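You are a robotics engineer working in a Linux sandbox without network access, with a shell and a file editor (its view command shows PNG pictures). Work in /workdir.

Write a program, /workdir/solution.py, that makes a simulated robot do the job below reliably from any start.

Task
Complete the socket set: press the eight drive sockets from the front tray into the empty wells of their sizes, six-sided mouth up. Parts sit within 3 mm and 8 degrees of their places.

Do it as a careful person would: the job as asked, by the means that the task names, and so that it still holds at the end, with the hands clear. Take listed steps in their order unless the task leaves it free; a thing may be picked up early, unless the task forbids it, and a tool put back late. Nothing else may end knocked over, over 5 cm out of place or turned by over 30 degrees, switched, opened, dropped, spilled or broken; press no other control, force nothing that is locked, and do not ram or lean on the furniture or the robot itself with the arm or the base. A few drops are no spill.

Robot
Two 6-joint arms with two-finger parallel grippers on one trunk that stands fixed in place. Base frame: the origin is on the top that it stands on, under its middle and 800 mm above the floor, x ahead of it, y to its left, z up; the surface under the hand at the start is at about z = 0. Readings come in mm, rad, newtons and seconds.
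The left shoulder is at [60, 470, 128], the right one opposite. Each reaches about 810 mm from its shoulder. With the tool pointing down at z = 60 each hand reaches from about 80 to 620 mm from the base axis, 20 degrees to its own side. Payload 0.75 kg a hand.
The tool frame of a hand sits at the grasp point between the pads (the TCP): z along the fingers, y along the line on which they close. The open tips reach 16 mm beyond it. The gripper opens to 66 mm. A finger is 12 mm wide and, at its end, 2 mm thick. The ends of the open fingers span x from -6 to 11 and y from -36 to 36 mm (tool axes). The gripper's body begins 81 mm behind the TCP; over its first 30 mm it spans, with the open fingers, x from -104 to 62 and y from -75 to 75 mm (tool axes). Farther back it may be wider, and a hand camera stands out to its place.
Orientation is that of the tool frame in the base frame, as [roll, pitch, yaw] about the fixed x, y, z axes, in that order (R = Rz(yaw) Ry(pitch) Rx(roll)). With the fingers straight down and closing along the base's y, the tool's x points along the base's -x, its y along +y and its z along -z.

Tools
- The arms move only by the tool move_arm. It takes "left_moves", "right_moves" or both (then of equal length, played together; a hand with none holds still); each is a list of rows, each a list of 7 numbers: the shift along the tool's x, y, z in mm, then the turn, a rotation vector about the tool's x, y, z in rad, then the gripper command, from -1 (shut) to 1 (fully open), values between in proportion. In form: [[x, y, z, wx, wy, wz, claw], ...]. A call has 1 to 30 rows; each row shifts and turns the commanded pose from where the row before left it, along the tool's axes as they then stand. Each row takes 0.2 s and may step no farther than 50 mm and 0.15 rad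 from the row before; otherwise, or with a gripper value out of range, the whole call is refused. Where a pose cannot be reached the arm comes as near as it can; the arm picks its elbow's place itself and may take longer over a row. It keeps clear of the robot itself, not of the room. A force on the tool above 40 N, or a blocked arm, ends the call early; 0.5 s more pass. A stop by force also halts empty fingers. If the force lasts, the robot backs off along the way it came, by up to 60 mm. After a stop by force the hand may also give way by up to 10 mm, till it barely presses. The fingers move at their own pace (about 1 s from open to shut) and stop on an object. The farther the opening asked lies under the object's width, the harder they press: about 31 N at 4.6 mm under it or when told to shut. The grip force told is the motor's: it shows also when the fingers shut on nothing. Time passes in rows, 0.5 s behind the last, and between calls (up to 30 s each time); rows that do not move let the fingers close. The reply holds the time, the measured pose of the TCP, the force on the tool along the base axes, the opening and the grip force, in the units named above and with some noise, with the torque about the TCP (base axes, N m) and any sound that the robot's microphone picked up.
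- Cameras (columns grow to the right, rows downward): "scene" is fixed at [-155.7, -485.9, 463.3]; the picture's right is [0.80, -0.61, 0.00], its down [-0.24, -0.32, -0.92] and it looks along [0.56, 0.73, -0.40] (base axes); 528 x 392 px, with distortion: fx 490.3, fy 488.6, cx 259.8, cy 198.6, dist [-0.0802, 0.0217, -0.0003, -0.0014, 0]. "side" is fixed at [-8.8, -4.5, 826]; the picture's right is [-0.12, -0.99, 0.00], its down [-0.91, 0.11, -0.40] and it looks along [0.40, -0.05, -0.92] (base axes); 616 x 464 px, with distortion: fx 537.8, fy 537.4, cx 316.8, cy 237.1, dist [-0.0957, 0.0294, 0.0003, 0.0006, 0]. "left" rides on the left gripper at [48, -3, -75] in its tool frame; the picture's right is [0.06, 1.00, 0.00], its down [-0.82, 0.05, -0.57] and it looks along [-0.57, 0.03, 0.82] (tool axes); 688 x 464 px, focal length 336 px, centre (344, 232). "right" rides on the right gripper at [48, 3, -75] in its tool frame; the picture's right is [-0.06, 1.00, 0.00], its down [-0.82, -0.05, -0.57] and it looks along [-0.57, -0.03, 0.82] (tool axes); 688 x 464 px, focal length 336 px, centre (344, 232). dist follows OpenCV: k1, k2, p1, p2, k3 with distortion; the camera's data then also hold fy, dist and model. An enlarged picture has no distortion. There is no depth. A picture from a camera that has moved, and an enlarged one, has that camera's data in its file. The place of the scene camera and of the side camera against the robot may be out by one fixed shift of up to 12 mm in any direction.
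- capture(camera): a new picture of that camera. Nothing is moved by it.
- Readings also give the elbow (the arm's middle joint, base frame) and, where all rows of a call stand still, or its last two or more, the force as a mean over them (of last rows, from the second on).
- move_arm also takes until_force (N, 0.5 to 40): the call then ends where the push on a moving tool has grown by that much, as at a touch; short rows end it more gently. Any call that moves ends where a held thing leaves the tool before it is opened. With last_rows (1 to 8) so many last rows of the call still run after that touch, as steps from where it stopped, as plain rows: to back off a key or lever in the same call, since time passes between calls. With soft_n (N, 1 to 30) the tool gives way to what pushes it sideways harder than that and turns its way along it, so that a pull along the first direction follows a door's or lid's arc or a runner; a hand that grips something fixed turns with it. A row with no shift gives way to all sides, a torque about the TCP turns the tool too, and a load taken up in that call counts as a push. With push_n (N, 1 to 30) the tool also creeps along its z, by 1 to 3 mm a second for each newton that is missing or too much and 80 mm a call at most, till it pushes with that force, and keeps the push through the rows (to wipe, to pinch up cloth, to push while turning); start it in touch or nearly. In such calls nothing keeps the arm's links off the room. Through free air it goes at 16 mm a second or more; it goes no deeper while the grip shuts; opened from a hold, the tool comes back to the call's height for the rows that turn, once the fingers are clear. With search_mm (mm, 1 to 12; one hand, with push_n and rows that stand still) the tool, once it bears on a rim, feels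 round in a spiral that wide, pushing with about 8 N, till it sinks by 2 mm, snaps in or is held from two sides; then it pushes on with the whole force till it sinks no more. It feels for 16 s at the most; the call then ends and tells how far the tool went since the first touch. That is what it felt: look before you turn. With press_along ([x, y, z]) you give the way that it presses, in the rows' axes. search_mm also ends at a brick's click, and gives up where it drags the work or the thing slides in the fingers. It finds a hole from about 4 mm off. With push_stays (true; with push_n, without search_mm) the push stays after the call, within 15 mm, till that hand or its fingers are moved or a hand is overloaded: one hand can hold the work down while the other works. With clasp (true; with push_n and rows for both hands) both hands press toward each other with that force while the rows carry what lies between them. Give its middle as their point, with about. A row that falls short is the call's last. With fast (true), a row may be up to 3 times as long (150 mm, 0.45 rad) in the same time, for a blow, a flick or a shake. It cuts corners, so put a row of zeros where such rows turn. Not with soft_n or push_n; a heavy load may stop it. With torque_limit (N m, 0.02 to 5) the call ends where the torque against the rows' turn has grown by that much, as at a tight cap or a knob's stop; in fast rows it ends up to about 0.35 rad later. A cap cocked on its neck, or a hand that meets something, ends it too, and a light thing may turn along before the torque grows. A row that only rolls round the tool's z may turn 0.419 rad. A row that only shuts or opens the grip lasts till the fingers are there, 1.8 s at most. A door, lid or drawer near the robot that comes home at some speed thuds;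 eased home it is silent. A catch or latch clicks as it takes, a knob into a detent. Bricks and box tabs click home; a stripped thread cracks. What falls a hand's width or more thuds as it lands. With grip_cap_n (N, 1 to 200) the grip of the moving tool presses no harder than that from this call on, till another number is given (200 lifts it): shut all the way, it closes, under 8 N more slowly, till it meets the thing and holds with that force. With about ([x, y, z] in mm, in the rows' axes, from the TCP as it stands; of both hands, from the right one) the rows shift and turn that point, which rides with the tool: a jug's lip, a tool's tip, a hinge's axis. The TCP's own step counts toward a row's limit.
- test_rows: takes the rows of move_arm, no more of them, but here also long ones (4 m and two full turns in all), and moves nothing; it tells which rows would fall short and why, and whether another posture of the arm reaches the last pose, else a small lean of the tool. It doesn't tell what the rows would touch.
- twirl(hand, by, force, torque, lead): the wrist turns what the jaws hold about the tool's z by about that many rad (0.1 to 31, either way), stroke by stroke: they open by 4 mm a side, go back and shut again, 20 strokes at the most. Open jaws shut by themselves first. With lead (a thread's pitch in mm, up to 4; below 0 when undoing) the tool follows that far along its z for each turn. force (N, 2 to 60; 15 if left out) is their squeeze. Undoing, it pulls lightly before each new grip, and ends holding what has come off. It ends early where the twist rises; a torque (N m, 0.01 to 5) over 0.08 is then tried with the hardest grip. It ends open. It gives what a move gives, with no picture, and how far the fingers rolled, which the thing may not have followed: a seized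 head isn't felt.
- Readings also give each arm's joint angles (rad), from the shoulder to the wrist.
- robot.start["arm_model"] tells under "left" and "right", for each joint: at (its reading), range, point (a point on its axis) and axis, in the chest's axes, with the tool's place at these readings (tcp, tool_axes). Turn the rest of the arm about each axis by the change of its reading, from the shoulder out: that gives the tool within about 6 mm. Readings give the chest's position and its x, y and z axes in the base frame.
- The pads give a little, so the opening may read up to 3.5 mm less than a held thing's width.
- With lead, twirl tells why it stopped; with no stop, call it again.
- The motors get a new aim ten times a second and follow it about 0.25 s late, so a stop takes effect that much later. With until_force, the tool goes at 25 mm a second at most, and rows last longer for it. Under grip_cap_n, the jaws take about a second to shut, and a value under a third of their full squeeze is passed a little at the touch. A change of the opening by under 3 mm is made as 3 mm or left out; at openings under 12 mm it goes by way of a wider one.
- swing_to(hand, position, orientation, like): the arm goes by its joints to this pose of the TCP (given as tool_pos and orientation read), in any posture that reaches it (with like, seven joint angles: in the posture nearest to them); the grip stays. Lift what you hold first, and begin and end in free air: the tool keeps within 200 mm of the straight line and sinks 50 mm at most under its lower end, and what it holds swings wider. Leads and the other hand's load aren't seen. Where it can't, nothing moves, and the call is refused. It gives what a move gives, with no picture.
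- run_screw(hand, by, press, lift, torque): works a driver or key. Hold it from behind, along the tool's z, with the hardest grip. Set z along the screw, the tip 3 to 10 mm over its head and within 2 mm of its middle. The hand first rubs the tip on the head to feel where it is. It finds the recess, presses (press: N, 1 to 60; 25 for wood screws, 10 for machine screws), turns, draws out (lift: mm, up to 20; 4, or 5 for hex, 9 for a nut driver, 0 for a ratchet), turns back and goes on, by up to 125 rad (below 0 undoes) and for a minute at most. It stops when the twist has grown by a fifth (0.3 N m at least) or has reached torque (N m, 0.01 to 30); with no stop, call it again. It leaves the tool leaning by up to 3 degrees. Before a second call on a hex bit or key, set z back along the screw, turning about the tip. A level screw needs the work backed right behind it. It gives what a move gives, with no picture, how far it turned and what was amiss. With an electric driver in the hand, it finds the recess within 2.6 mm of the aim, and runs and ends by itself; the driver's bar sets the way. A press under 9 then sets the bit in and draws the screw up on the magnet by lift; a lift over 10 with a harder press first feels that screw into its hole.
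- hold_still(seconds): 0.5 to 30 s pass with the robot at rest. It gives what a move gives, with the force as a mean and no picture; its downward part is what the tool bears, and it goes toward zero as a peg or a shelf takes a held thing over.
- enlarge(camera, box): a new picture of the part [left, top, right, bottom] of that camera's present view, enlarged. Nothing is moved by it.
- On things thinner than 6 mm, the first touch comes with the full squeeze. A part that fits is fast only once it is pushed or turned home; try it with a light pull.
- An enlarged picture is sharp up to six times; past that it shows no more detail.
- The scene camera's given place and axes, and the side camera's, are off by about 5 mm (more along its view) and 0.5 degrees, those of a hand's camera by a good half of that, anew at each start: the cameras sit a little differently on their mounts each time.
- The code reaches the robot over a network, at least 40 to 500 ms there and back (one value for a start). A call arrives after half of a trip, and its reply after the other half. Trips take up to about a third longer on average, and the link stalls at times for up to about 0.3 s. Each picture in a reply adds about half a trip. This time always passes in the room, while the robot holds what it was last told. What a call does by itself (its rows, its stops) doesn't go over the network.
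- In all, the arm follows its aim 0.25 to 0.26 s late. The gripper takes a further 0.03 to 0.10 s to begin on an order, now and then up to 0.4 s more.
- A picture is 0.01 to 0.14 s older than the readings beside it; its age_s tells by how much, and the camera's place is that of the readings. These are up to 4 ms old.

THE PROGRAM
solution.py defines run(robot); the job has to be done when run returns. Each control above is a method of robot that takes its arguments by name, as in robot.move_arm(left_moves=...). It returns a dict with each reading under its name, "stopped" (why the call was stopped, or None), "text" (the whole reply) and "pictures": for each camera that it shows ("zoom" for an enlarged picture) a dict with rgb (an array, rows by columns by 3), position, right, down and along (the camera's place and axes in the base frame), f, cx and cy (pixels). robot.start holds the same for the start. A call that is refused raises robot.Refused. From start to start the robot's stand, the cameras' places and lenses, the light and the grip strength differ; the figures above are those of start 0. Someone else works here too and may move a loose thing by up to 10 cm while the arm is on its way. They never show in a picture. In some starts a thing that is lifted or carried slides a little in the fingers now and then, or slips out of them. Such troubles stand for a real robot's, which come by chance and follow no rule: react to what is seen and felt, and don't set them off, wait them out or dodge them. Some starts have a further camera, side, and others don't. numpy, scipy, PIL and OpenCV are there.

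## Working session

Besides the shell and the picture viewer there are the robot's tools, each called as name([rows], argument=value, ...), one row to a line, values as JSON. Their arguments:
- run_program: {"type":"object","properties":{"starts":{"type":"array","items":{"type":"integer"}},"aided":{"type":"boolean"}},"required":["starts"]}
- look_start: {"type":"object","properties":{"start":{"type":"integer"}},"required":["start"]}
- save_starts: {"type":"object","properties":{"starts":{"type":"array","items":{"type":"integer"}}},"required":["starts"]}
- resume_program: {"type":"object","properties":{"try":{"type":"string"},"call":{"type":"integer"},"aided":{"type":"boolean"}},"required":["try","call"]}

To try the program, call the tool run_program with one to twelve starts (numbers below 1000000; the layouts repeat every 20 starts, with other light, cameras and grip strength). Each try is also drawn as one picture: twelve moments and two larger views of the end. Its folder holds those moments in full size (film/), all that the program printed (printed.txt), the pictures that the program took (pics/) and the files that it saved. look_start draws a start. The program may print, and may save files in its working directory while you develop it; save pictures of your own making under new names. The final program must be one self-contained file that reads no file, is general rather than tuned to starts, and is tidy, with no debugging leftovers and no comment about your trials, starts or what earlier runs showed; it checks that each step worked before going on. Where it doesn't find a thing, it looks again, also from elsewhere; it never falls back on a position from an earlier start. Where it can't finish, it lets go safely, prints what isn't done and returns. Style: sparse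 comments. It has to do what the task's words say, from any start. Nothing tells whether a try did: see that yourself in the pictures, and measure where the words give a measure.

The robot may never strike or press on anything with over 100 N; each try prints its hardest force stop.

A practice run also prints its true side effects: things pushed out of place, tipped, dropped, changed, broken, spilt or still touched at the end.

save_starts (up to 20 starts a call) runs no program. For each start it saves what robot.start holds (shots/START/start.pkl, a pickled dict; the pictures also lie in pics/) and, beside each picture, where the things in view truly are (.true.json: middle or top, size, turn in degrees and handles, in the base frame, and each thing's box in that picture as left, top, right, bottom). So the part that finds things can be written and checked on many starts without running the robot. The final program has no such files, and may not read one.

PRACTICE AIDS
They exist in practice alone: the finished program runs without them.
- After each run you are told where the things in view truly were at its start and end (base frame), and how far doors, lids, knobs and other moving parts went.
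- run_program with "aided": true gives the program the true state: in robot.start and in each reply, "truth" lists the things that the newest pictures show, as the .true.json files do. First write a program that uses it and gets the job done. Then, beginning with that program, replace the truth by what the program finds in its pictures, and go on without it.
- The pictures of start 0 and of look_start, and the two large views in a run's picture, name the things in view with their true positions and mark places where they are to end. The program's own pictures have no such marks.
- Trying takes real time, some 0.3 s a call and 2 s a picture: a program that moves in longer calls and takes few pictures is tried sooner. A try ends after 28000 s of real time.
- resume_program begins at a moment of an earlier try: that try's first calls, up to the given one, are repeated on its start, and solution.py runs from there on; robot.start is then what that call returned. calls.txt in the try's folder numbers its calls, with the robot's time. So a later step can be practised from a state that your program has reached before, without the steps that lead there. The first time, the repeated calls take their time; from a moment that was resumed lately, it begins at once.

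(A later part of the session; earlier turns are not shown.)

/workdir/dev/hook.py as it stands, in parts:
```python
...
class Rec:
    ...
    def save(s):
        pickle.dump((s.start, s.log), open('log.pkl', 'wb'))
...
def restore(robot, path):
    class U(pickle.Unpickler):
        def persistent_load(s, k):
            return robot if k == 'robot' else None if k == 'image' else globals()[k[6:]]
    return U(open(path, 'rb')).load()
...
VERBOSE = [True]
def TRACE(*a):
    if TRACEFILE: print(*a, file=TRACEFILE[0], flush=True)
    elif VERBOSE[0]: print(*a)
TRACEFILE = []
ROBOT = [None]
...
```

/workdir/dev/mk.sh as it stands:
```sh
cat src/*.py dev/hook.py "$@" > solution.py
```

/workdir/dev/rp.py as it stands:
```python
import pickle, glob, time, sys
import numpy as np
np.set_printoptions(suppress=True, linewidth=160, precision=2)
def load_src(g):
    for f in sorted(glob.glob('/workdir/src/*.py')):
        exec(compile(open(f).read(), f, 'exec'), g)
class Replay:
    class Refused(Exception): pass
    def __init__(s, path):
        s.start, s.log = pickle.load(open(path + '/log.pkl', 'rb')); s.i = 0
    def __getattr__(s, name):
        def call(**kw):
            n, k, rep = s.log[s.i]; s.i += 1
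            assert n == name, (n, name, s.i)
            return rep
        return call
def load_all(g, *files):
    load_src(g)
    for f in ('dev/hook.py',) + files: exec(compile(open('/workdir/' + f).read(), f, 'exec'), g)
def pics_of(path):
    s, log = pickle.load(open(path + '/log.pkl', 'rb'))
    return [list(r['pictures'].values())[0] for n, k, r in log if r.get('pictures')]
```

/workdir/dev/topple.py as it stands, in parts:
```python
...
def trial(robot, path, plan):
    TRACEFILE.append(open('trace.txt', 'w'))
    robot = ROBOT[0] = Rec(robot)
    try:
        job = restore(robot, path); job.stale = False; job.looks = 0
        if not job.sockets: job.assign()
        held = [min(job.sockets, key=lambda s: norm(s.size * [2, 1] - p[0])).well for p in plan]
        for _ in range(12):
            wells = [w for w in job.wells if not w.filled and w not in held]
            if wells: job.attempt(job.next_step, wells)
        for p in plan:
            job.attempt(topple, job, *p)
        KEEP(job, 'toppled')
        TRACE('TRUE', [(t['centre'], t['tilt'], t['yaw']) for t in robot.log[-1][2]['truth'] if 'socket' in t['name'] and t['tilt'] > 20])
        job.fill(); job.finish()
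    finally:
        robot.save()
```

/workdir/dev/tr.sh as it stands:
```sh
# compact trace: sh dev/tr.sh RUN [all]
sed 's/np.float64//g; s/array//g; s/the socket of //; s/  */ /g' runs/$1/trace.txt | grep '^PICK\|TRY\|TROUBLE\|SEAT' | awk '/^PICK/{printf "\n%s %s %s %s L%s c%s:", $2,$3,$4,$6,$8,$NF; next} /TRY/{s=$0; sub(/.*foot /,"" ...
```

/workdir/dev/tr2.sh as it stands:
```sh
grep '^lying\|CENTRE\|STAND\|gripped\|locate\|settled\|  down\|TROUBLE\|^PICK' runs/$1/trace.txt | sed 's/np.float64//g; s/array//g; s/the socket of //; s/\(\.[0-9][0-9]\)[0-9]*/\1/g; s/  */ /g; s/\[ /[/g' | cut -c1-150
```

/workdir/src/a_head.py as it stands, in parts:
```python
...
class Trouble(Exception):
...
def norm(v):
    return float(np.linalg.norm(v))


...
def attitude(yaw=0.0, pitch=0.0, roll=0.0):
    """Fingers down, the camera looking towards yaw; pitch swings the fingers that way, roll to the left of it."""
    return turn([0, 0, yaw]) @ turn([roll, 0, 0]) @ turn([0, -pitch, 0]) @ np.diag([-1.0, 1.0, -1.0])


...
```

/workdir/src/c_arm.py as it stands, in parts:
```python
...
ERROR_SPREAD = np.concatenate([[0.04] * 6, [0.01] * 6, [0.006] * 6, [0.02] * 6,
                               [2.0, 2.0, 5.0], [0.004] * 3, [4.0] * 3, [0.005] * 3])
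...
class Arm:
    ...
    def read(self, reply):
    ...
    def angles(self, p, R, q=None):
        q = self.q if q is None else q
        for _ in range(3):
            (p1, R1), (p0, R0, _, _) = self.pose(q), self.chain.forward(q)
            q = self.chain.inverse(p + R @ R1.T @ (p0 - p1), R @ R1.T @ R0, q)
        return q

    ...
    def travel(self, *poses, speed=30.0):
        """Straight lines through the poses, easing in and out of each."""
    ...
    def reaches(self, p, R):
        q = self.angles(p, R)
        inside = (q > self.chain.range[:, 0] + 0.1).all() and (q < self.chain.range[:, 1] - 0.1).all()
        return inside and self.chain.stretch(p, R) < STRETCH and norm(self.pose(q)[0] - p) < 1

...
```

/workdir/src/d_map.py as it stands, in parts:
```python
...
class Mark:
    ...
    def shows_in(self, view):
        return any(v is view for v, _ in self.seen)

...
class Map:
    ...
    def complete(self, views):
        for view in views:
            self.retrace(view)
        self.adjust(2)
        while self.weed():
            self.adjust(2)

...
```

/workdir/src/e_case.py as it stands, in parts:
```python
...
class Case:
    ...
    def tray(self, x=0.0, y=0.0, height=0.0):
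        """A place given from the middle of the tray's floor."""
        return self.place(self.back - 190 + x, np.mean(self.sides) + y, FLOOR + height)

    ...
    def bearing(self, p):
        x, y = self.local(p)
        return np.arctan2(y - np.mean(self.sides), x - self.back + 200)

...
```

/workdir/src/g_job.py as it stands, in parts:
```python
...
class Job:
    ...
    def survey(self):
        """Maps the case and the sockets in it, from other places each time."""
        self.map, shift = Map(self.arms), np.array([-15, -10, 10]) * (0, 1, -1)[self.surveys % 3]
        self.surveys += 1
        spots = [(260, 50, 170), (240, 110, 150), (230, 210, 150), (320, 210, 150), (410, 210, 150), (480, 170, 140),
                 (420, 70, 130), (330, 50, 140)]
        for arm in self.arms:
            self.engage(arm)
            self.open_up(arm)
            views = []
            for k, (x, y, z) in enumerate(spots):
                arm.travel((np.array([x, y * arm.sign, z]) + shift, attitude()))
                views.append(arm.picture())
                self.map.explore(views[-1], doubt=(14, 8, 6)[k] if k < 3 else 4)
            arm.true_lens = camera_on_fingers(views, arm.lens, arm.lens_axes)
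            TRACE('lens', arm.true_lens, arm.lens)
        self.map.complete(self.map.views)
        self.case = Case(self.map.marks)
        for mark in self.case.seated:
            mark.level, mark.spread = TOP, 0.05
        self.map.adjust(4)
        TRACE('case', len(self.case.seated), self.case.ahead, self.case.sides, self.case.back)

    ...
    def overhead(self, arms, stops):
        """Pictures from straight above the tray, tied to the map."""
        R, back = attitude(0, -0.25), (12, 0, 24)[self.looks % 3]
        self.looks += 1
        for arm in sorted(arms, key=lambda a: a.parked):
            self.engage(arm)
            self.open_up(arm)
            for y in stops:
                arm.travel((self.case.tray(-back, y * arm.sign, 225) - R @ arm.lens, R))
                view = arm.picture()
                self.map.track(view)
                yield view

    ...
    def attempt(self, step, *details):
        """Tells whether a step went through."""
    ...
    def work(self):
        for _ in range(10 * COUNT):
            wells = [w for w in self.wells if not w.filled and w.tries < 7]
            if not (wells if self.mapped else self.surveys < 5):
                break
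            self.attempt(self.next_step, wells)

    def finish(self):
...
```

```bash
cd /workdir && cat > dev/z4.py <<'E'
"""replays the first survey of runs and prints, view by view, how the map grew"""
import sys
from rp import *
load_all(globals())
VERBOSE[0] = False
def KEEP(*a): pass
for run in sys.argv[2:]:
    rp = Replay('runs/' + run); robot = ROBOT[0] = Rec(rp)
    job = Job(robot)
    oe = Map.explore
    def ex(self, view, doubt, **kw):
        C0 = view.C.copy(); before = set(map(id, self.marks))
        oe(self, view, doubt, **kw)
        sh = [m for m in self.marks if m.shows_in(view)]
        if sys.argv[1] == 'v': print(view.arm.side, C0, 'shift', view.C - C0, 'shown', len(sh), 'old', sum(id(m) in before for m in sh), 'other arm', sum(any(v.arm is not view.arm for v, _ in m.seen) for m in sh))
    Map.explore = ex
    try:
        job.survey()
        both = [m for m in job.map.marks if len({v.arm.side for v, _ in m.seen}) == 2]
        print(run, 'marks', len(job.map.marks), 'seated', len(job.case.seated), 'both', len(both), 'width %.1f' % np.diff(job.case.sides)[0], 'prior', [round(norm(a.errors / ERROR_SPREAD), 1) for a in job.arms], flush=True)
        if sys.argv[1] == 'v':
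            for m in sorted(job.map.marks, key=lambda m: job.case.bearing(m.p)): print(m.p, '%.1f' % (2 * m.outer), ''.join(v.arm.side[0] for v, _ in m.seen), m in job.case.seated)
    except Trouble as t: print(run, t)
    Map.explore = oe
E
python dev/z4.py v 034_start31 | cut -c1-130
```

```text
left [215.   48.1 241.4] shift [ 0.36 -0.28  3.62] shown 14 old 0 other arm 0
left [193.02 105.9  222.4 ] shift [-1.7   5.88  0.09] shown 10 old 9 other arm 0
left [182.56 207.45 224.12] shift [ 1.42 -4.22  1.05] shown 16 old 11 other arm 0
left [271.56 208.95 223.9 ] shift [ 0.25  0.07 -0.35] shown 13 old 6 other arm 0
left [359.08 207.6  224.41] shift [-0.13  0.65 -0.09] shown 8 old 8 other arm 0
left [430.9  167.   215.47] shift [ 0.24 -0.3   0.03] shown 5 old 4 other arm 0
left [373.05  69.35 204.07] shift [ 0.12  0.28 -0.19] shown 6 old 5 other arm 0
left [283.34  47.17 209.46] shift [1.4  4.09 0.59] shown 9 old 7 other arm 0
right [211.5 -48.5 243.5] shift [ -6.31   0.21 -16.76] shown 12 old 0 other arm 0
right [ 190.28 -103.41  223.13] shift [-1.11 -1.09 21.61] shown 12 old 10 other arm 0
right [ 179.39 -203.97  226.85] shift [0.23 0.67 1.34] shown 14 old 11 other arm 0
right [ 270.38 -208.56  227.57] shift [-0.42 -0.96  0.55] shown 10 old 6 other arm 0
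right [ 360.56 -207.18  227.99] shift [-0.07 -0.22  0.23] shown 9 old 6 other arm 0
right [ 429.79 -165.37  216.78] shift [-0.08 -0.39  0.55] shown 6 old 5 other arm 0
right [371.47 -68.85 208.07] shift [-0.08  0.3   0.44] shown 12 old 10 other arm 0
right [282.13 -46.99 214.57] shift [ 0.27 -0.67 -0.05] shown 8 old 8 other arm 0
034_start31 marks 58 seated 27 both 0 width 432.8 prior [2.2, 2.7]
[ 199.02 -213.04   38.01] 10.3 rrr True
[ 214.05 -212.85   38.01] 11.5 rrr True
[243.24 -58.37  37.92] 25.2 rrr False
[ 229.09 -212.65   38.  ] 12.2 rrr True
[ 244.27 -144.33   34.74] 18.2 rrr False
[ 244.1  -212.46   37.99] 13.2 rrr True
[ 254.21 -109.79   32.91] 12.0 rrr False
[ 277.08 -212.01   37.98] 15.9 rrrr True
[262.36 -61.31  38.25] 25.5 ll False
[ 272.   -109.95   37.  ] 12.1 l False
[ 295.13 -211.83   38.  ] 17.2 rr True
[ 314.15 -211.6    38.01] 18.2 rrr True
[260.74 -15.16  34.93] 14.3 rrr False
[ 335.1  -211.29   37.98] 19.8 rrr True
[ 375.08 -210.87   38.03] 12.2 rrrrrr True
[ 397.11 -210.55   38.  ] 13.1 rrrrr True
[ 419.07 -210.26   37.99] 14.0 rrr True
[ 441.93 -203.95   37.99] 15.1 rrrr True
[ 445.68 -183.91   38.05] 16.3 rrrr False
[279.83 -18.09  35.6 ] 14.6 ll False
[ 445.41 -163.96   38.15] 17.4 rrrr False
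[ 445.71 -120.52   38.21] 19.9 rrrr False
[444.52 -98.78  38.25] 21.0 rrrr False
[444.23 -75.5   38.26] 22.0 rrrr False
[462.92 -80.84  37.  ] 22.4 l False
[461.1  -25.77  37.  ] 24.9 l False
[441.46 -21.09  38.22] 24.3 rrr False
[402.09  -0.82  32.25] 10.3 ll False
[461.01   1.5   37.  ] 26.0 l False
[441.15   6.02  38.38] 25.6 rr False
[458.77  68.94  37.99] 29.1 llll True
[440.3   74.24  37.  ] 29.4 r False
[459.72 128.24  38.02] 23.9 llll True
[460.44 153.64  38.02] 22.2 llll True
[461.84 200.9   37.99] 18.4 lll False
[457.67 219.13  37.97] 16.4 llll True
[481.21 279.37  27.05] 10.6 lll False
[417.71 219.71  38.  ] 13.5 lll True
[397.89 220.55  38.01] 13.1 lllll True
[377.55 220.99  38.01] 12.0 llll True
[350.93 220.08  37.98] 20.0 lll True
[370.98 279.73  26.97] 10.5 ll False
[280.3   67.51  33.41] 14.6 lll False
[361.31 275.99  37.  ] 10.7 l False
[261.73  24.63  38.46] 23.2 lll False
[329.22 221.66  37.97] 18.6 llll True
[310.51 222.27  38.02] 17.7 llll True
[279.88 153.03  35.07] 19.8 lllll False
[291.59 221.79  37.99] 16.8 lll True
[260.79  70.86  32.84] 14.5 rr False
[274.15 221.67  37.99] 15.8 llll True
[262.2  110.2   38.28] 28.6 lll False
[257.72 221.65  38.01] 14.2 lll True
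[256.58 279.56  37.  ] 10.4 l False
[242.81 221.58  38.  ] 13.2 lll True
[242.63 114.13  37.  ] 28.9 r False
[214.89 221.48  38.02] 10.7 ll True
[242.21  27.52  38.22] 22.9 rr False
```

```bash
cd /workdir && time python dev/z4.py q 034_start20 034_start23 034_start24 034_start25 034_start26 034_start27 034_start28 034_start29 034_start32 026_start13 026_start19 026_start21 | cut -c1-130
cat > dev/z5.py <<'E'
import sys
from rp import *
load_all(globals())
VERBOSE[0] = False
def KEEP(*a): pass
rp = Replay('runs/034_start31'); robot = ROBOT[0] = Rec(rp)
job = Job(robot); om = match_marks; n = [0]
def match_marks(fresh, known, doubt):
    pairs = om(fresh, known, doubt); n[0] += 1
    if n[0] == 9:
        for m in fresh: print(m.p, '%.2f' % m.mid, [(o.p, round(o.mid, 2)) for f, o in pairs if f is m], [(o.p - m.p, round(o.mid, 2)) for o in known if abs(o.mid - m.mid) < 0.8 and norm(o.p - m.p) < 50][:2])
        sys.exit()
    return pairs
job.survey()
E
python dev/z5.py | sed 's/np.float64//g; s/array//g'
```

```text
034_start20 marks 48 seated 35 both 9 width 436.1 prior [1.5, 2.6]
034_start23 marks 50 seated 35 both 9 width 436.6 prior [3.1, 0.8]
034_start24 marks 50 seated 35 both 13 width 436.0 prior [2.4, 3.2]
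034_start25 marks 50 seated 35 both 11 width 435.9 prior [3.1, 2.5]
034_start26 marks 49 seated 35 both 9 width 436.6 prior [2.7, 1.7]
034_start27 marks 51 seated 35 both 10 width 437.7 prior [1.8, 2.1]
034_start28 marks 51 seated 35 both 12 width 436.2 prior [2.3, 1.9]
034_start29 marks 51 seated 35 both 10 width 437.2 prior [2.5, 2.5]
034_start32 marks 51 seated 35 both 10 width 436.4 prior [1.6, 2.1]
026_start13 marks 50 seated 35 both 12 width 436.4 prior [2.3, 2.3]
026_start19 marks 51 seated 35 both 11 width 434.6 prior [3.6, 1.1]
026_start21 marks 49 seated 35 both 12 width 437.1 prior [1.3, 2.1]
[237.36  93.29  37.  ] 11.40 [] []
[238.96 -56.73  37.  ] 10.20 [] []
[237.66  18.69  37.  ] 9.06 [] []
[ 239.85 -131.61   37.  ] 7.05 [] []
[ 269.83 -193.11   37.  ] 6.21 [] []
[252.49  54.01  37.  ] 5.37 [] []
[253.46 -19.12  37.  ] 5.25 [] []
[ 240.59 -193.72   37.  ] 5.11 [] []
[ 227.23 -193.98   37.  ] 4.65 [] []
[ 247.98 -100.97   37.  ] 4.34 [] [(([ 25.26, -10.87,   0.  ]), (5.09))]
[ 213.86 -194.22   37.  ] 4.23 [] []
[ 200.53 -194.47   37.  ] 3.74 [] []
real	4m46.060s
user	5m35.638s
sys	0m9.001s
```

```bash
cd /workdir && python - <<'E'
def sub(path, a, b):
    s = open(path).read()
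    assert s.count(a) == 1, (path, a, s.count(a))
    open(path, 'w').write(s.replace(a, b))
g = 'src/g_job.py'
sub(g, """        R, back = attitude(0, -0.25), (12, 0, 24)[self.looks % 3]
""", """        back = (12, 0, 24)[self.looks % 3]
""")
sub(g, """                arm.travel((self.case.tray(-back, y * arm.sign, 225) - R @ arm.lens, R))
""", """                lens = self.case.tray(-back, y * arm.sign, 225)
                for roll in np.arange(0, 0.5, 0.04):
                    R = attitude(0, -0.25, -roll * arm.sign)
                    if arm.reaches(lens - R @ arm.lens, R):
                        break
                arm.travel((lens - R @ arm.lens, R))
                TRACE('   overhead', arm.side, y, roll, arm.q)
""")
sub(g, """        self.map.complete(self.map.views)
""", """        self.map.complete(self.map.views)
        if sum(len({view.arm for view, _ in mark.seen}) == 2 for mark in self.map.marks) < 4:
            raise Trouble('the pictures of the two hands do not fit together')
""")
E
cat > dev/z6.py <<'E'
import sys, glob
from rp import *
load_all(globals())
for run in ('034_start23', '034_start24', '034_start25'):
    job = restore(None, glob.glob('runs/%s/wells*.job' % run)[0])
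    for arm in job.arms:
        out = []
        for y in (150, 85, 20, -10):
            lens = job.case.tray(0, y * arm.sign, 225)
            for roll in np.arange(0, 0.6, 0.04):
                R = attitude(0, -0.25, -roll * arm.sign)
                if arm.reaches(lens - R @ arm.lens, R): break
            out.append((y, round(float(roll), 2), round(float(arm.angles(lens - R @ arm.lens, R)[2]), 2)))
        print(run, arm.side, out)
E
python dev/z6.py; ls runs/034_start23/*.job
```

```text
034_start23 left [(150, 0.0, 1.32), (85, 0.0, 1.03), (20, 0.24, 0.79), (-10, 0.48, 0.78)]
034_start23 right [(150, 0.0, 1.32), (85, 0.0, 1.02), (20, 0.28, 0.79), (-10, 0.52, 0.78)]
034_start24 left [(150, 0.0, 1.31), (85, 0.0, 0.96), (20, 0.36, 0.79), (-10, 0.56, 0.73)]
034_start24 right [(150, 0.0, 1.66), (85, 0.0, 1.44), (20, 0.0, 1.14), (-10, 0.0, 0.96)]
034_start25 left [(150, 0.0, 1.5), (85, 0.0, 1.24), (20, 0.0, 0.85), (-10, 0.16, 0.75)]
034_start25 right [(150, 0.0, 1.54), (85, 0.0, 1.28), (20, 0.0, 0.9), (-10, 0.12, 0.76)]
runs/034_start23/pick120.job
runs/034_start23/pick164.job
runs/034_start23/pick211.job
runs/034_start23/pick257.job
runs/034_start23/pick303.job
runs/034_start23/pick353.job
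runs/034_start23/pick423.job
runs/034_start23/pick71.job
runs/034_start23/wells71.job
```

```bash
cd /workdir && python - <<'E'
def sub(path, a, b):
    s = open(path).read()
    assert s.count(a) == 1, (path, a, s.count(a))
    open(path, 'w').write(s.replace(a, b))
g = 'src/g_job.py'
sub(g, """                lens = self.case.tray(-back, y * arm.sign, 225)
                for roll in np.arange(0, 0.5, 0.04):
                    R = attitude(0, -0.25, -roll * arm.sign)
                    if arm.reaches(lens - R @ arm.lens, R):
                        break
                arm.travel((lens - R @ arm.lens, R))
                TRACE('   overhead', arm.side, y, roll, arm.q)
""", """                for ease in range(0, 100, 5):
                    R = attitude(0, -0.25, -0.006 * ease * arm.sign)
                    p = self.case.tray(-back, (y + ease) * arm.sign, 225) - R @ arm.lens
                    if arm.reaches(p, R):
                        break
                arm.travel((p, R))
                TRACE('   overhead', arm.side, y, ease, arm.q)
""")
E
cat > dev/e4.py <<'E'
def run(robot):
    """layout A: three sockets toppled, two of them pushed to the walls"""
    trial(robot, '/workdir/runs/034_start23/wells71.job', [((28.3, 30), (0, 120), -1.5, 1, 4, 0.95), ((11.5, 25), (0, -130), 1.5, -1),
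          ((22.5, 30), (0, -60), 1.3, 0, 4, 0.95)])
E
sed -i 's/job.fill(); job.finish()/job.work(); job.finish()/' dev/topple.py && sh dev/mk.sh dev/topple.py dev/e4.py && python -c "import solution"
```

```text
(no output)
```

resume_program(try="034_start23", call=71, aided=true)

```text
start 23: the program ran to its end; ended at 1535 s after 704 calls; force stops 0; side effects: none; picture: runs/035_start23/film.png
truly, at the start (base frame, mm): three-eighths drive socket middle [311.0, 108.0, 23.0], turned -90.0 degrees; three-eighths drive socket middle [310.0, -64.0, 23.0], turned -90.0 degrees; three-eighths drive socket middle [310.0, 22.0, 23.0], turned 83.0 degrees; three-eighths drive socket middle [329.0, 151.0, 21.0], turned 83.0 degrees; three-eighths drive socket middle [310.0, -150.0, 21.0], turned 78.0 degrees; three-eighths drive socket middle [328.0, -21.0, 21.0], turned 87.0 degrees; quarter drive socket middle [329.0, 65.0, 20.0], turned 80.0 degrees; quarter drive socket middle [320.0, -116.0, 20.0], turned -9.0 degrees; nylon pouch middle [433.0, -106.0, 28.0]; quarter drive socket middle [342.0, -218.0, 26.0], turned 153.0 degrees; quarter drive socket middle [309.0, -218.0, 26.0], turned -12.0 degrees; quarter drive socket middle [360.0, -218.0, 26.0], turned 87.0 degrees; quarter drive socket middle [294.0, -218.0, 26.0], turned 159.0 degrees; small ratchet reversing lever middle [401.0, 144.0, 36.0], turned to -24.0 degrees (shut -24.0, open 24.0); quarter drive socket middle [279.0, -218.0, 26.0], turned -173.0 degrees; small ratchet release button middle [402.0, 163.0, 36.0], slid to -0.0 (shut 0.0, open 2.0)
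truly, at the end (base frame, mm): three-eighths drive socket middle [508.0, 29.0, 23.0], turned -160.0 degrees; three-eighths drive socket middle [508.0, 97.0, 23.0], turned -121.0 degrees; three-eighths drive socket middle [509.0, -56.0, 23.0], turned 20.0 degrees; three-eighths drive socket middle [512.0, 174.0, 25.0], turned 41.0 degrees; three-eighths drive socket middle [513.0, -151.0, 25.0], turned 121.0 degrees; three-eighths drive socket middle [488.0, 217.0, 25.0], turned 150.0 degrees; quarter drive socket middle [325.0, -218.0, 26.0], turned 14.0 degrees; quarter drive socket middle [278.0, 220.0, 26.0], turned -170.0 degrees; flange nut middle [310.0, 282.0, 23.0], turned -90.0 degrees; wide stud washer middle [310.0, 282.0, 19.0], turned -90.0 degrees; steel parts dish middle [320.0, -430.0, 21.0], turned -90.0 degrees; quarter drive socket middle [279.0, -218.0, 26.0], turned -173.0 degrees; quarter drive socket middle [294.0, -218.0, 26.0], turned 159.0 degrees; quarter drive socket middle [309.0, -218.0, 26.0], turned -12.0 degrees; quarter drive socket middle [264.0, -218.0, 26.0], turned -21.0 degrees; quarter drive socket middle [292.0, 220.0, 26.0], turned 36.0 degrees
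truly, parts that move: small ratchet reversing lever turns from -24 (shut) to 24 (open) degrees: -24 at the start, -24 to -24 on the way, -24 at the end; small ratchet release button slides from 0 (shut) to 2 (open) mm: -0 at the start, -0 to -0 on the way, -0 at the end; large ratchet release button slides from 0 (shut) to 2 (open) mm: -0 at the start, -0 to -0 on the way, -0 at the end; large ratchet reversing lever turns from -24 (shut) to 24 (open) degrees: -24 at the start, -24 to -24 on the way, -24 at the end
all 8 sockets are seated
```

```bash
cd /workdir && sh dev/tr2.sh 035_start23 | tail -n +6; grep TRUE runs/035_start23/trace.txt; grep overhead runs/035_start23/trace.txt | awk '{print $2,$3,$4}' | sort | uniq -c | tr '\n' ';'
```

```text
lying [14. 30.3] [350.8 175.6 21.9] [-0. -1. -0.] score 0.27 rings [0.02 0.09] [((0.25), ([351., 42.]))]
lying [5.6 25.3] [317.1 -143.6 13.3] [-0.03 -1. -0. ] score 0.63 rings [0. 0.39] [((0.19), ([311., 20.]))]
 settled [-0.69 0.16 0.52] [-1.8 -0.8 1. ]
PICK 28 x 30 mm left lean 19 [318.01 115.76 37.78] call 355
lying [11.1 30.2] [314. -88.1 18.9] [-0.26 -0.96 -0. ] score 0.56 rings [0.01 0.38] [((0.23), ([348., -171.]))]
lying [5.7 25.2] [282.1 -142.9 13.4] [-0. -1. -0.] score 0.63 rings [0. 0.32] [((0.46), ([316., -88.]))]
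CENTRE 11 x 25 mm right 4.80 [284.29 -142.9 10.85] -2.22e-16 -0.25 25.15 14.0 call 430
 gripped 24.2 [-0.22 -0.13 0.37]
lying [5.7 25.2] [320.1 2.8 13.4] [-0. -1. -0.] score 0.72 rings [0. 0.23] [((0.22), ([302., -24.]))]
STAND 11 x 25 mm right [320.11 -9.74 13.4 ] [-0. -1. -0.] call 470
 settled [0.47 -1.78 -2.74] [-1.7 -1.8 -0.4]
 locate [1.63 -1.16 -2.57] score 0.59 call 477
 settled [0.8 0.84 0.1 ] [-2. -1.3 2.1]
 gripped 10.7 call 482
 locate [-1.72 0.1 4.17] score 0.85 call 485
 settled [1.53 -1.02 -1.42] [0.8 0.5 1. ]
 down ([322.0, 0.0, 22.0], 1, 12.0) call 490
PICK 11 x 25 mm left lean 0 [324.24 0.61 32.72] call 507
lying [11.1 30.2] [313.5 -87.6 18.9] [-0.23 -0.97 -0. ] score 0.56 rings [0. 0.32] [((0.25), ([348., -171.]))]
CENTRE 22 x 30 mm right 6.80 [313.5 -87.62 9.6 ] 1.33 0.0 22.17 14.0 call 573
 gripped 22.1 [-0.57 -0.99 -2.69]
lying [11.1 30.2] [316.6 2.9 18.9] [0.03 -1. -0. ] score 0.64 rings [0.01 0.35] [((0.22), ([320., -22.]))]
STAND 22 x 30 mm right [317.14 -12.25 18.91] [0.03 -1. -0. ] call 615
 settled [0.07 -0.02 0.55] [-0.3 0.3 1.8]
 locate [0.75 -1.2 0.29] score 0.65 call 622
 settled [-0.43 1.73 1.33] [-1.5 -2.4 1. ]
 gripped 22.6 call 627
 locate [-0.54 0.2 -0.26] score 0.81 call 630
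 settled [-0.58 0.14 0.26] [0.2 0. 3.3]
 down ([320.0, 1.0, 23.0], 2, 24.0) call 633
PICK 22 x 30 mm right lean 14 [321.78 2.2 37.76] call 650
TRUE [([312.0, -88.0, 20.0], 92, 171.0), ([280.0, -144.0, 14.0], 90, 0.0)]
      8 left 150 0;      2 left 20 10;      4 left 20 15;      2 left 20 5;      8 left 85 0;      2 right -10 30;      8 right 150 0;      3 right 20 10;      1 right 20 15;      4 right 20 20;      2 right 25 10;      2 right 60 0;      8 right 85 0;
```

```bash
cd /workdir && cat > dev/e5.py <<'E'
def run(robot):
    """the map is shifted as if the case had been moved; then the two largest are toppled"""
    TRACEFILE.append(open('trace.txt', 'w'))
    robot = ROBOT[0] = Rec(robot)
    try:
        job = restore(robot, '/workdir/runs/034_start25/wells71.job')
        big = sorted(job.sockets, key=lambda s: -s.radius)[:2]
        for _ in range(6):
            job.attempt(job.next_step, [w for w in job.wells if not w.filled and w not in [s.well for s in big]])
        d = np.array([22.0, -31.0, 0])
        for m in job.map.marks: m.p = m.p + d
        for s in job.sockets: s.top = s.mark.p
        job.case.back += d[0]; job.case.sides = [y + d[1] for y in job.case.sides]
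        job.map.adjust = lambda *a: None; job.map.weed = lambda: False
        global KEEP; K = KEEP; KEEP = lambda *a: None
        for _ in range(4):
            job.attempt(job.next_step, [w for w in job.wells if not w.filled])
            if job.surveys > 1: break
        KEEP = K
        TRACE('RESURVEYED', job.mapped, job.missing, [w.takes for w in job.wells], [(s.size, s.well and s.well.takes) for s in job.sockets])
        for p in [((28.3, 30), (5, 110), -1.5, 0, 9, 1.05), ((24.8, 30), (-5, -110), 1.5, 0, 9, 1.05)]:
            job.attempt(topple, job, *p)
        TRACE('TRUE', [(t['centre'], t['tilt'], t['yaw']) for t in robot.log[-1][2]['truth'] if 'socket' in t['name'] and t['tilt'] > 20])
        job.work(); job.finish()
    finally:
        robot.save()
E
ls runs/034_start25/wells*; sh dev/mk.sh dev/topple.py dev/e5.py && python -c "import solution"
```

```text
runs/034_start25/wells73.job
```

```bash
cd /workdir && sed -i 's/wells71/wells73/' dev/e5.py && sh dev/mk.sh dev/topple.py dev/e5.py && python -c "import solution"
```

```text
(no output)
```

resume_program(try="034_start25", call=73, aided=true)

```text
start 25: the program ran to its end; ended at 2766 s after 1269 calls; force stops 0; side effects: none; picture: runs/036_start25/film.png
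truly, at the start (base frame, mm): three-eighths drive socket middle [261.0, 108.0, 23.0], turned -90.0 degrees; three-eighths drive socket middle [260.0, -64.0, 23.0], turned -90.0 degrees; three-eighths drive socket middle [260.0, 22.0, 23.0], turned 83.0 degrees; three-eighths drive socket middle [279.0, 151.0, 21.0], turned 83.0 degrees; three-eighths drive socket middle [260.0, -150.0, 21.0], turned 78.0 degrees; three-eighths drive socket middle [278.0, -21.0, 21.0], turned 87.0 degrees; quarter drive socket middle [279.0, 65.0, 20.0], turned 80.0 degrees; quarter drive socket middle [270.0, -116.0, 20.0], turned -9.0 degrees; small ratchet reversing lever middle [351.0, 144.0, 36.0], turned to -24.0 degrees (shut -24.0, open 24.0); small ratchet release button middle [352.0, 163.0, 36.0], slid to -0.0 (shut 0.0, open 2.0); small ratchet middle [352.0, 102.0, 30.0], turned -90.0 degrees; quarter drive socket middle [310.0, 220.0, 26.0], turned 89.0 degrees; quarter drive socket middle [329.0, 220.0, 26.0], turned -42.0 degrees; quarter drive socket middle [291.0, 220.0, 26.0], turned 88.0 degrees; quarter drive socket middle [351.0, 218.0, 26.0], turned 150.0 degrees; quarter drive socket middle [274.0, 220.0, 26.0], turned 90.0 degrees
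truly, at the end (base frame, mm): three-eighths drive socket middle [458.0, 30.0, 23.0], turned 58.0 degrees; three-eighths drive socket middle [459.0, 96.0, 23.0], turned -11.0 degrees; three-eighths drive socket middle [460.0, -56.0, 23.0], turned 100.0 degrees; three-eighths drive socket middle [461.0, 174.0, 25.0], turned 59.0 degrees; three-eighths drive socket middle [463.0, -151.0, 25.0], turned 151.0 degrees; three-eighths drive socket middle [437.0, 217.0, 25.0], turned 149.0 degrees; quarter drive socket middle [275.0, -218.0, 26.0], turned 11.0 degrees; quarter drive socket middle [228.0, 220.0, 26.0], turned 61.0 degrees; flange nut middle [260.0, 282.0, 23.0], turned -90.0 degrees; wide stud washer middle [260.0, 282.0, 19.0], turned -90.0 degrees; steel parts dish middle [270.0, -430.0, 21.0], turned -90.0 degrees; flange nut middle [371.0, 278.0, 23.0], turned -90.0 degrees; quarter drive socket middle [294.0, -217.0, 26.0], turned 151.0 degrees; quarter drive socket middle [311.0, -218.0, 26.0], turned 86.0 degrees; quarter drive socket middle [329.0, -218.0, 26.0], turned -115.0 degrees; quarter drive socket middle [259.0, -218.0, 26.0], turned -12.0 degrees
truly, parts that move: small ratchet reversing lever turns from -24 (shut) to 24 (open) degrees: -24 at the start, -24 to -24 on the way, -24 at the end; small ratchet release button slides from 0 (shut) to 2 (open) mm: -0 at the start, -0 to -0 on the way, -0 at the end; large ratchet release button slides from 0 (shut) to 2 (open) mm: -0 at the start, -0 to -0 on the way, -0 at the end; large ratchet reversing lever turns from -24 (shut) to 24 (open) degrees: -24 at the start, -24 to -24 on the way, -24 at the end
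the socket of 19 x 27 mm goes back for a new grasp
the socket of 28 x 30 mm is not where it was
the case is not where it was
the socket of 19 x 27 mm goes back for a new grasp
a move fell short: stopped in row 10 (right hand): the held thing left the tool; the commanded pose is now the measured one
the socket of 19 x 27 mm goes back for a new grasp
all 8 sockets are seated
```

```bash
cd /workdir && sh dev/tr.sh 036_start25 | cut -c1-420; sh dev/tr2.sh 036_start25 | grep -v PICK; grep 'TRUE\|RESURV' runs/036_start25/trace.txt | sed 's/array//g'
```

```text
14 x 27 left L0 c0: [-0.2 0.9 5. ] t 5.0  [-0. 0.7 -4.6] t 5.1  S37.9
11 x 25 left L15 c54: [0.2 0.6 5.1] t 4.4  [ 0.7 0.3 -5.1] t 5.3  S38.1
20 x 27 left L0 c106: [ 0.1 -0.2 3.6] t 4.8  [-0. 0. 3.9] t 4.8  [-2.1 1.5 3.4] t 4.3  [0.3 1.4 4.1] t 5.3  [-0.1 0.7 3.7] t 5.3  [-0.4 0.7 3.9] t 5.2  [-0. 0.9 3.9] t 5.4  !19 x 27 mm goes back for a new grasp call 205
22 x 30 right L2 c229: [ 0.3 -2.3 -5.7] t 4.4  S38.3
14 x 25 right L2 c270: [ 1.6 0.3 -0.4] t 4.8  [ 0.4 0.4 -0.5] t 4.1  [ 1.2 0.6 -0.8] t 10.0  [ 0.6 -1. 5.5] t 4.6  [ 0.5 0.3 -5.2] t 5.1  S38.3
28 x 30 right L15 c366: !28 x 30 mm is not where it was call 368 !the case is not where it was call 382
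19 x 27 left L10 c494: [-0.1 0.5 4.3] t 5.7  [ 0.2 -0. 4.4] t 5.3  [-1. -0.2 -0.8] t 8.0  [1.6 0.8 4.6] t 5.9  [-0. -0. 4.5] t 5.5  [-1.8 1.1 4.5] t 5.0  [-0.8 0.6 4.5] t 5.5  !19 x 27 mm goes back for a new grasp call 602
18 x 27 right L0 c636: !a move fell short: stopped in row 10 (right hand): the held 
19 x 27 left L0 c659: [-0.7 0.8 3.8] t 5.2  [-0.9 0.1 4.1] t 5.0  [-0.9 0.3 3.8] t 4.8  [1.5 1.2 3.8] t 5.5  [-0.7 1.5 3.7] t 4.8  [-0.1 -0.1 4. ] t 4.7  [-1.2 0.7 10.3] t 5.5  !19 x 27 mm goes back for a new grasp call 758
18 x 27 right L0 c791: [0.8 0.2 4.2] t 5.6  [ 0.1 -0.3 3. ] t 5.2  [-0.6 -0.8 -7.7] t 3.9  S37.7
19 x 27 left L0 c854: [0.6 0.7 4.4] t 5.3  [-0.1 -0.2 -5.4] t 6.7  S37.9
25 x 30 left L0 c1015: [ 1.1 -0.8 3.3] t 5.0  [-0.7 -2. -5.4] t 4.7  S38.4
28 x 30 left L9 c1182: [-0.6 2.6 -3.2] t 20.3  [-0.7 -1.3 -5.2] t 5.1  S38.6
TROUBLE 19 x 27 mm goes back for a new grasp call 205
TROUBLE 28 x 30 mm is not where it was call 368
TROUBLE the case is not where it was call 382
TROUBLE 19 x 27 mm goes back for a new grasp call 602
TROUBLE a move fell short: stopped in row 10 (right hand): the held thing left the tool; the commanded pose is now the measured one call 646
TROUBLE 19 x 27 mm goes back for a new grasp call 758
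lying [12.4 30. ] [267.4 -139.5 20.3] [-0.47 -0.89 -0. ] score 0.59 rings [0.01 0.25] [((0.42), ([256., 133.]))]
lying [14.2 30.3] [258.5 134.2 22. ] [-0.23 0.97 0. ] score 0.47 rings [0.25 0.01] [((0.34), ([266., -139.]))]
CENTRE 25 x 30 mm right 6.80 [267.43 -139.47 9.6 ] 1.08 0.0 24.84 14.0 call 937
 gripped 25.7 [1.28 -0.26 0.06]
lying [12.4 30. ] [262.3 0.1 20.3] [-0.03 -1. -0. ] score 0.65 rings [0. 0.29] [((0.18), ([265., -30.]))]
STAND 25 x 30 mm right [261.76 -14.9 20.27] [-0.03 -1. -0. ] call 981
 settled [0.26 -0.1 0.72] [0.3 0.9 1.4]
 locate [0.19 -0.8 1.69] score 0.66 call 985
 settled [-0.34 0.18 -1.07] [-2.4 -3.5 1.4]
 gripped 25.4 call 990
 locate [0.47 0.21 -1.44] score 0.53 call 993
 settled [0.1 -0.33 -0.03] [0.5 1.3 2.5]
 down ([268.0, 1.0, 23.0], 0, 27.0) call 998
lying [14.2 30.3] [258.5 134.2 22. ] [-0.23 0.97 0. ] score 0.45 rings [0.26 0.01] [((0.25), ([291., -173.]))]
CENTRE 28 x 30 mm left 6.80 [258.54 134.2 9.6 ] -1.33 0.0 28.30 14.0 call 1100
 gripped 27.3 [-0.65 1.22 -2.14]
lying [14.2 30.3] [262.7 -3.4 22. ] [0. 1. 0.] score 0.65 rings [0.4 0.01] [((0.19), ([287., -29.]))]
STAND 28 x 30 mm left [262.72 11.75 22.04] [0. 1. 0.] call 1145
 settled [-1.3 -0.27 -0.59] [-0.1 -0.8 2.7]
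 locate [-4.09 1.67 1.5 ] score 0.58 call 1152
 settled [-0.32 -2.31 1.78] [-0.2 0.8 1. ]
 gripped 29.1 call 1157
 locate [-0.07 0.23 1.61] score 0.55 call 1160
 settled [-1.38 1.48 -1.65] [-0.5 0.7 2.1]
 down ([270.0, 4.0, 26.0], 3, 30.0) call 1165
RESURVEYED True 4 [([ 9.68, 27.  ]), ([ 8.92, 26.95]), ([12.42, 30.04]), ([14.15, 30.26])] [(([12.42, 30.04]), ([12.42, 30.04])), (([ 9.68, 27.  ]), ([ 9.68, 27.  ])), (([ 8.92, 26.95]), ([ 8.92, 26.95])), (([14.15, 30.26]), ([14.15, 30.26]))]
TRUE [([263.0, 136.0, 23.0], 92, -169.0), ([260.0, -132.0, 21.0], 92, -8.0)]
```

```bash
cd /workdir && sed 's/np.float64//g; s/array//g; s/the socket of //; s/\(\.[0-9][0-9]\)[0-9]*/\1/g; s/  */ /g; s/\[ /[/g' runs/036_start25/trace.txt | awk '/^PICK/{on=($2==19||$2==20)} on' | grep 'PICK\|TRY\|shown\|calibrate\|grasp\|SEAT' | cut -c1-150; grep '^well' runs/036_start25/trace.txt runs/034_start25/trace.txt | cut -c1-130
```

```text
PICK 20 x 27 mm left lean 0 [273.82 148.47 34.67] call 106
 grasp 0.0 14.0 11.60
 calibrate [0.47 -0. 5.95] [-0.33 -0.4 5.94] (([-0.41, -0.27, 5.94]), (9.60), (9.78), (0.93), (0.00))
 shown fix [0.08 -0.22 -0.14] ([460.0, 177.0, 63.0], 6, 21.0) [454.73 169.38 62.04]
 TRY 0 foot [0.1 -0.2 3.6] tip z 47.8 tilt 4.8 ([460.0, 177.0, 45.0], 5, 21.0) call 132
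 TRY 1 foot [-0. 0. 3.9] tip z 48.1 tilt 4.8 ([460.0, 177.0, 45.0], 5, 21.0) call 144
 TRY 2 foot [-2.1 1.5 3.4] tip z 47.7 tilt 4.3 ([458.0, 178.0, 45.0], 4, 21.0) call 153
 shown fix [0.02 -0.21 0.04] ([460.0, 177.0, 62.0], 6, 21.0) [454.17 169.63 62.11]
 TRY 3 foot [0.3 1.4 4.1] tip z 48.2 tilt 5.3 ([461.0, 178.0, 45.0], 5, 21.0) call 169
 TRY 4 foot [-0.1 0.7 3.7] tip z 48.0 tilt 5.3 ([460.0, 178.0, 45.0], 5, 21.0) call 177
 TRY 5 foot [-0.4 0.7 3.9] tip z 48.0 tilt 5.2 ([460.0, 177.0, 45.0], 5, 21.0) call 185
 shown fix [0.12 -0.27 0.12] ([459.0, 179.0, 58.0], 6, 21.0) [454.4 171.28 58.75]
 TRY 6 foot [-0. 0.9 3.9] tip z 48.1 tilt 5.4 ([460.0, 178.0, 45.0], 5, 21.0) call 203
TROUBLE 19 x 27 mm goes back for a new grasp call 205
PICK 19 x 27 mm left lean 10 [266.65 -95.16 34.79] call 494
 grasp 0.0 14.0 11.60
 calibrate [3.25 0. 6.67] [1.28 -0.4 7.03] (([1.42, -0.23, 7.01]), (9.71), (9.60), (0.59), (0.00))
 shown fix [-0.05 -0.22 -0.18] ([460.0, 178.0, 60.0], 6, 21.0) [454.45 171.16 60.22]
 TRY 0 foot [-0.1 0.5 4.3] tip z 50.0 tilt 5.7 ([461.0, 177.0, 45.0], 6, 21.0) call 519
 TRY 1 foot [0.2 -0. 4.4] tip z 50.0 tilt 5.3 ([461.0, 177.0, 45.0], 5, 21.0) call 534
 TRY 2 foot [-1. -0.2 -0.8] tip z 44.4 tilt 8.0 ([460.0, 175.0, 40.0], 7, 21.0) call 549
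 shown fix [-0.02 0.07 -0.19] ([459.0, 178.0, 58.0], 6, 21.0) [453.88 171.97 57.47]
 TRY 3 foot [1.6 0.8 4.6] tip z 50.1 tilt 5.9 ([462.0, 178.0, 45.0], 6, 21.0) call 565
 TRY 4 foot [-0. -0. 4.5] tip z 50.0 tilt 5.5 ([461.0, 177.0, 45.0], 5, 21.0) call 574
 TRY 5 foot [-1.8 1.1 4.5] tip z 49.7 tilt 5.0 ([459.0, 178.0, 45.0], 5, 21.0) call 583
 shown fix [-0.08 0.06 -0.09] ([460.0, 177.0, 62.0], 7, 21.0) [454.74 170.72 61.92]
 TRY 6 foot [-0.8 0.6 4.5] tip z 49.7 tilt 5.5 ([460.0, 177.0, 45.0], 6, 21.0) call 600
TROUBLE 19 x 27 mm goes back for a new grasp call 602
PICK 19 x 27 mm left lean 0 [270.29 -1.82 34.7 ] call 659
 grasp 46.0 14.0 11.60
 calibrate [3.03 -0. 4.69] [2.63 -0.4 4.68] (([2.56, -0.37, 4.69]), (9.64), (9.66), (0.81), (0.01))
 shown fix [-0.07 0.03 -0.08] ([459.0, 176.0, 62.0], 5, 21.0) [453.55 169.85 61.15]
 TRY 0 foot [-0.7 0.8 3.8] tip z 46.6 tilt 5.2 ([460.0, 177.0, 45.0], 5, 21.0) call 683
 TRY 1 foot [-0.9 0.1 4.1] tip z 46.7 tilt 5.0 ([460.0, 177.0, 45.0], 5, 21.0) call 695
 TRY 2 foot [-0.9 0.3 3.8] tip z 46.4 tilt 4.8 ([460.0, 177.0, 45.0], 5, 21.0) call 706
 shown fix [0.03 0.06 -0.22] ([460.0, 178.0, 62.0], 6, 21.0) [455.04 171.05 61.14]
 TRY 3 foot [1.5 1.2 3.8] tip z 46.4 tilt 5.5 ([462.0, 178.0, 45.0], 6, 21.0) call 724
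 TRY 4 foot [-0.7 1.5 3.7] tip z 46.2 tilt 4.8 ([460.0, 178.0, 45.0], 5, 21.0) call 732
 TRY 5 foot [-0.1 -0.1 4. ] tip z 46.5 tilt 4.7 ([461.0, 177.0, 45.0], 5, 21.0) call 742
 shown fix [0.02 -0.01 -0.3 ] ([459.0, 178.0, 62.0], 6, 21.0) [453.38 171.27 61.07]
 TRY 6 foot [-1.2 0.7 10.3] tip z 52.8 tilt 5.5 ([460.0, 177.0, 51.0], 6, 21.0) call 756
TROUBLE 19 x 27 mm goes back for a new grasp call 758
PICK 19 x 27 mm left lean 0 [269.26 -0.05 34.72] call 854
 grasp -46.0 14.0 11.60
 calibrate [3.09 0. 5. ] [1.49 -0.4 4.97] (([1.54, -0.34, 4.98]), (9.56), (9.59), (0.79), (0.01))
 shown fix [-0.05 0.05 -0.17] ([463.0, 175.0, 63.0], 7, 21.0) [457.21 168.29 63.24]
 TRY 0 foot [0.6 0.7 4.4] tip z 47.2 tilt 5.3 ([461.0, 177.0, 45.0], 5, 21.0) call 884
 TRY 1 foot [-0.1 -0.2 -5.4] tip z 37.3 tilt 6.7 ([461.0, 175.0, 35.0], 5, 21.0) call 900
 SEAT level 37.9 (([-0.15, -0.32, 0. ]), 'mid 8.91 9.59 oval 0.01 cover 0.73') ([461.0, 174.0, 25.0], 0, 21.0)
runs/036_start25/trace.txt:well [ 361.46 -218.02    0.  ] scores 0.15 0.18 d 15.2 depth 27.5 gap 24.3
runs/036_start25/trace.txt:well [ 454.16 -154.56    0.  ] scores 0.55 0.70 d 16.7 depth 26.0 gap 25.0
runs/036_start25/trace.txt:well [456.86 170.84   0.  ] scores 0.59 0.71 d 18.9 depth 27.4 gap 27.6
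runs/036_start25/trace.txt:well [453.21  93.31   0.  ] scores 0.50 0.62 d 24.7 depth 29.7 gap 33.0
runs/036_start25/trace.txt:well [451.44  26.63   0.  ] scores 0.53 0.49 d 28.4 depth 29.5 gap 39.9
runs/034_start25/trace.txt:well [ 266.03 -219.24    0.  ] scores 0.65 0.49 d 12.4 depth 24.2 gap 18.7
runs/034_start25/trace.txt:well [ 360.37 -214.97    0.  ] scores 0.15 0.14 d 14.6 depth 26.2 gap 24.2
runs/034_start25/trace.txt:well [ 453.19 -155.09    0.  ] scores 0.55 0.71 d 16.7 depth 26.0 gap 25.0
runs/034_start25/trace.txt:well [450.76 -60.47   0.  ] scores 0.54 0.60 d 21.5 depth 29.2 gap 31.5
runs/034_start25/trace.txt:well [223.2  217.82   0.  ] scores 0.63 0.46 d 10.0 depth 24.8 gap 16.1
runs/034_start25/trace.txt:well [222.74 218.16   0.  ] scores 0.68 0.58 d 9.7 depth 23.9 gap 16.1
runs/034_start25/trace.txt:well [432.14 213.39   0.  ] scores 0.59 0.70 d 14.7 depth 26.4 gap 25.2
runs/034_start25/trace.txt:well [455.88 170.4    0.  ] scores 0.59 0.71 d 18.8 depth 26.5 gap 27.2
runs/034_start25/trace.txt:well [452.85  92.29   0.  ] scores 0.50 0.62 d 24.9 depth 30.3 gap 33.0
runs/034_start25/trace.txt:well [450.91  25.41   0.  ] scores 0.53 0.48 d 28.5 depth 29.9 gap 39.9
```

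```bash
cd /workdir && sed 's/np.float64//g; s/array//g; s/the socket of //; s/\(\.[0-9][0-9]\)[0-9]*/\1/g; s/  */ /g; s/\[ /[/g' runs/036_start25/trace.txt | grep 'PICK\|shown' | cut -c1-120 | awk '/^PICK/{print; n=0; next} n++<1'; sed 's/np.float64//g; s/array//g; s/the socket of //; s/\(\.[0-9][0-9]\)[0-9]*/\1/g; s/  */ /g; s/\[ /[/g' runs/036_start25/trace.txt | awk '/^PICK/{on=($2==20)} on' | grep held | head -4; python - <<'E'
import pickle
s, log = pickle.load(open('runs/036_start25/log.pkl','rb'))
print([(i+1, n) for i,(n,k,r) in enumerate(log) if 106<i<135 and n!='move_arm'])
E
```

```text
PICK 14 x 27 mm left lean 0 [270.78 -23.76 34.68] call 0
 shown fix [0.06 0.01 0.12] ([435.0, 217.0, 59.0], 5, 17.0) [431.44 213. 59.09]
PICK 11 x 25 mm left lean 15 [262.12 -118.45 32.72] call 54
 shown fix [-0.02 -0.02 0.04] ([227.0, 220.0, 62.0], 3, 12.0) [223.13 217.73 61.6 ]
PICK 20 x 27 mm left lean 0 [273.82 148.47 34.67] call 106
 shown fix [0.08 -0.22 -0.14] ([460.0, 177.0, 63.0], 6, 21.0) [454.73 169.38 62.04]
PICK 22 x 30 mm right lean 2 [253.77 19.51 37.75] call 229
 shown fix [0.09 -0.12 0.19] ([458.0, -55.0, 65.0], 6, 24.0) [450.28 -60.62 64.84]
PICK 14 x 25 mm right lean 2 [273.2 62.33 32.71] call 270
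 shown fix [-0.03 -0.01 0.24] ([259.0, -218.0, 26.0], 0, 13.0) [265.95 -220.04 60.54]
PICK 28 x 30 mm right lean 15 [277.84 74.34 37.22] call 366
PICK 19 x 27 mm left lean 10 [266.65 -95.16 34.79] call 494
 shown fix [-0.05 -0.22 -0.18] ([460.0, 178.0, 60.0], 6, 21.0) [454.45 171.16 60.22]
PICK 18 x 27 mm right lean 0 [251.32 -159.52 34.82] call 636
PICK 19 x 27 mm left lean 0 [270.29 -1.82 34.7 ] call 659
 shown fix [-0.07 0.03 -0.08] ([459.0, 176.0, 62.0], 5, 21.0) [453.55 169.85 61.15]
PICK 18 x 27 mm right lean 0 [287.36 -157.82 34.72] call 791
 shown fix [-0.08 0.06 0.11] ([463.0, -150.0, 61.0], 7, 19.0) [454.09 -155.08 61.13]
PICK 19 x 27 mm left lean 0 [269.26 -0.05 34.72] call 854
 shown fix [-0.05 0.05 -0.17] ([463.0, 175.0, 63.0], 7, 21.0) [457.21 168.29 63.24]
PICK 25 x 30 mm left lean 0 [261.78 -1.07 37.69] call 1015
 shown fix [0.07 -0.21 0.17] ([459.0, 100.0, 62.0], 6, 27.0) [452.44 93.13 61.72]
PICK 28 x 30 mm left lean 9 [264.02 1.88 37.79] call 1182
 shown fix [0.05 -0.06 0.13] ([455.0, 34.0, 60.0], 6, 30.0) [448.12 27.89 60.56]
 held [-0.41 -0.27 6.09] -1.1 score 0.67 unswung 0.67 18.3
 held [-0.41 -0.27 6.09] -1.1 score 0.68 unswung 0.68 18.3
 held [-0.41 -0.27 6.09] -1.1 score 0.71 unswung 0.71 18.3
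 held [-0.41 -0.27 6.09] -1.1 score 0.72 unswung 0.72 18.3
[(108, 'capture'), (116, 'enlarge'), (121, 'enlarge'), (122, 'capture'), (132, 'enlarge')]
```

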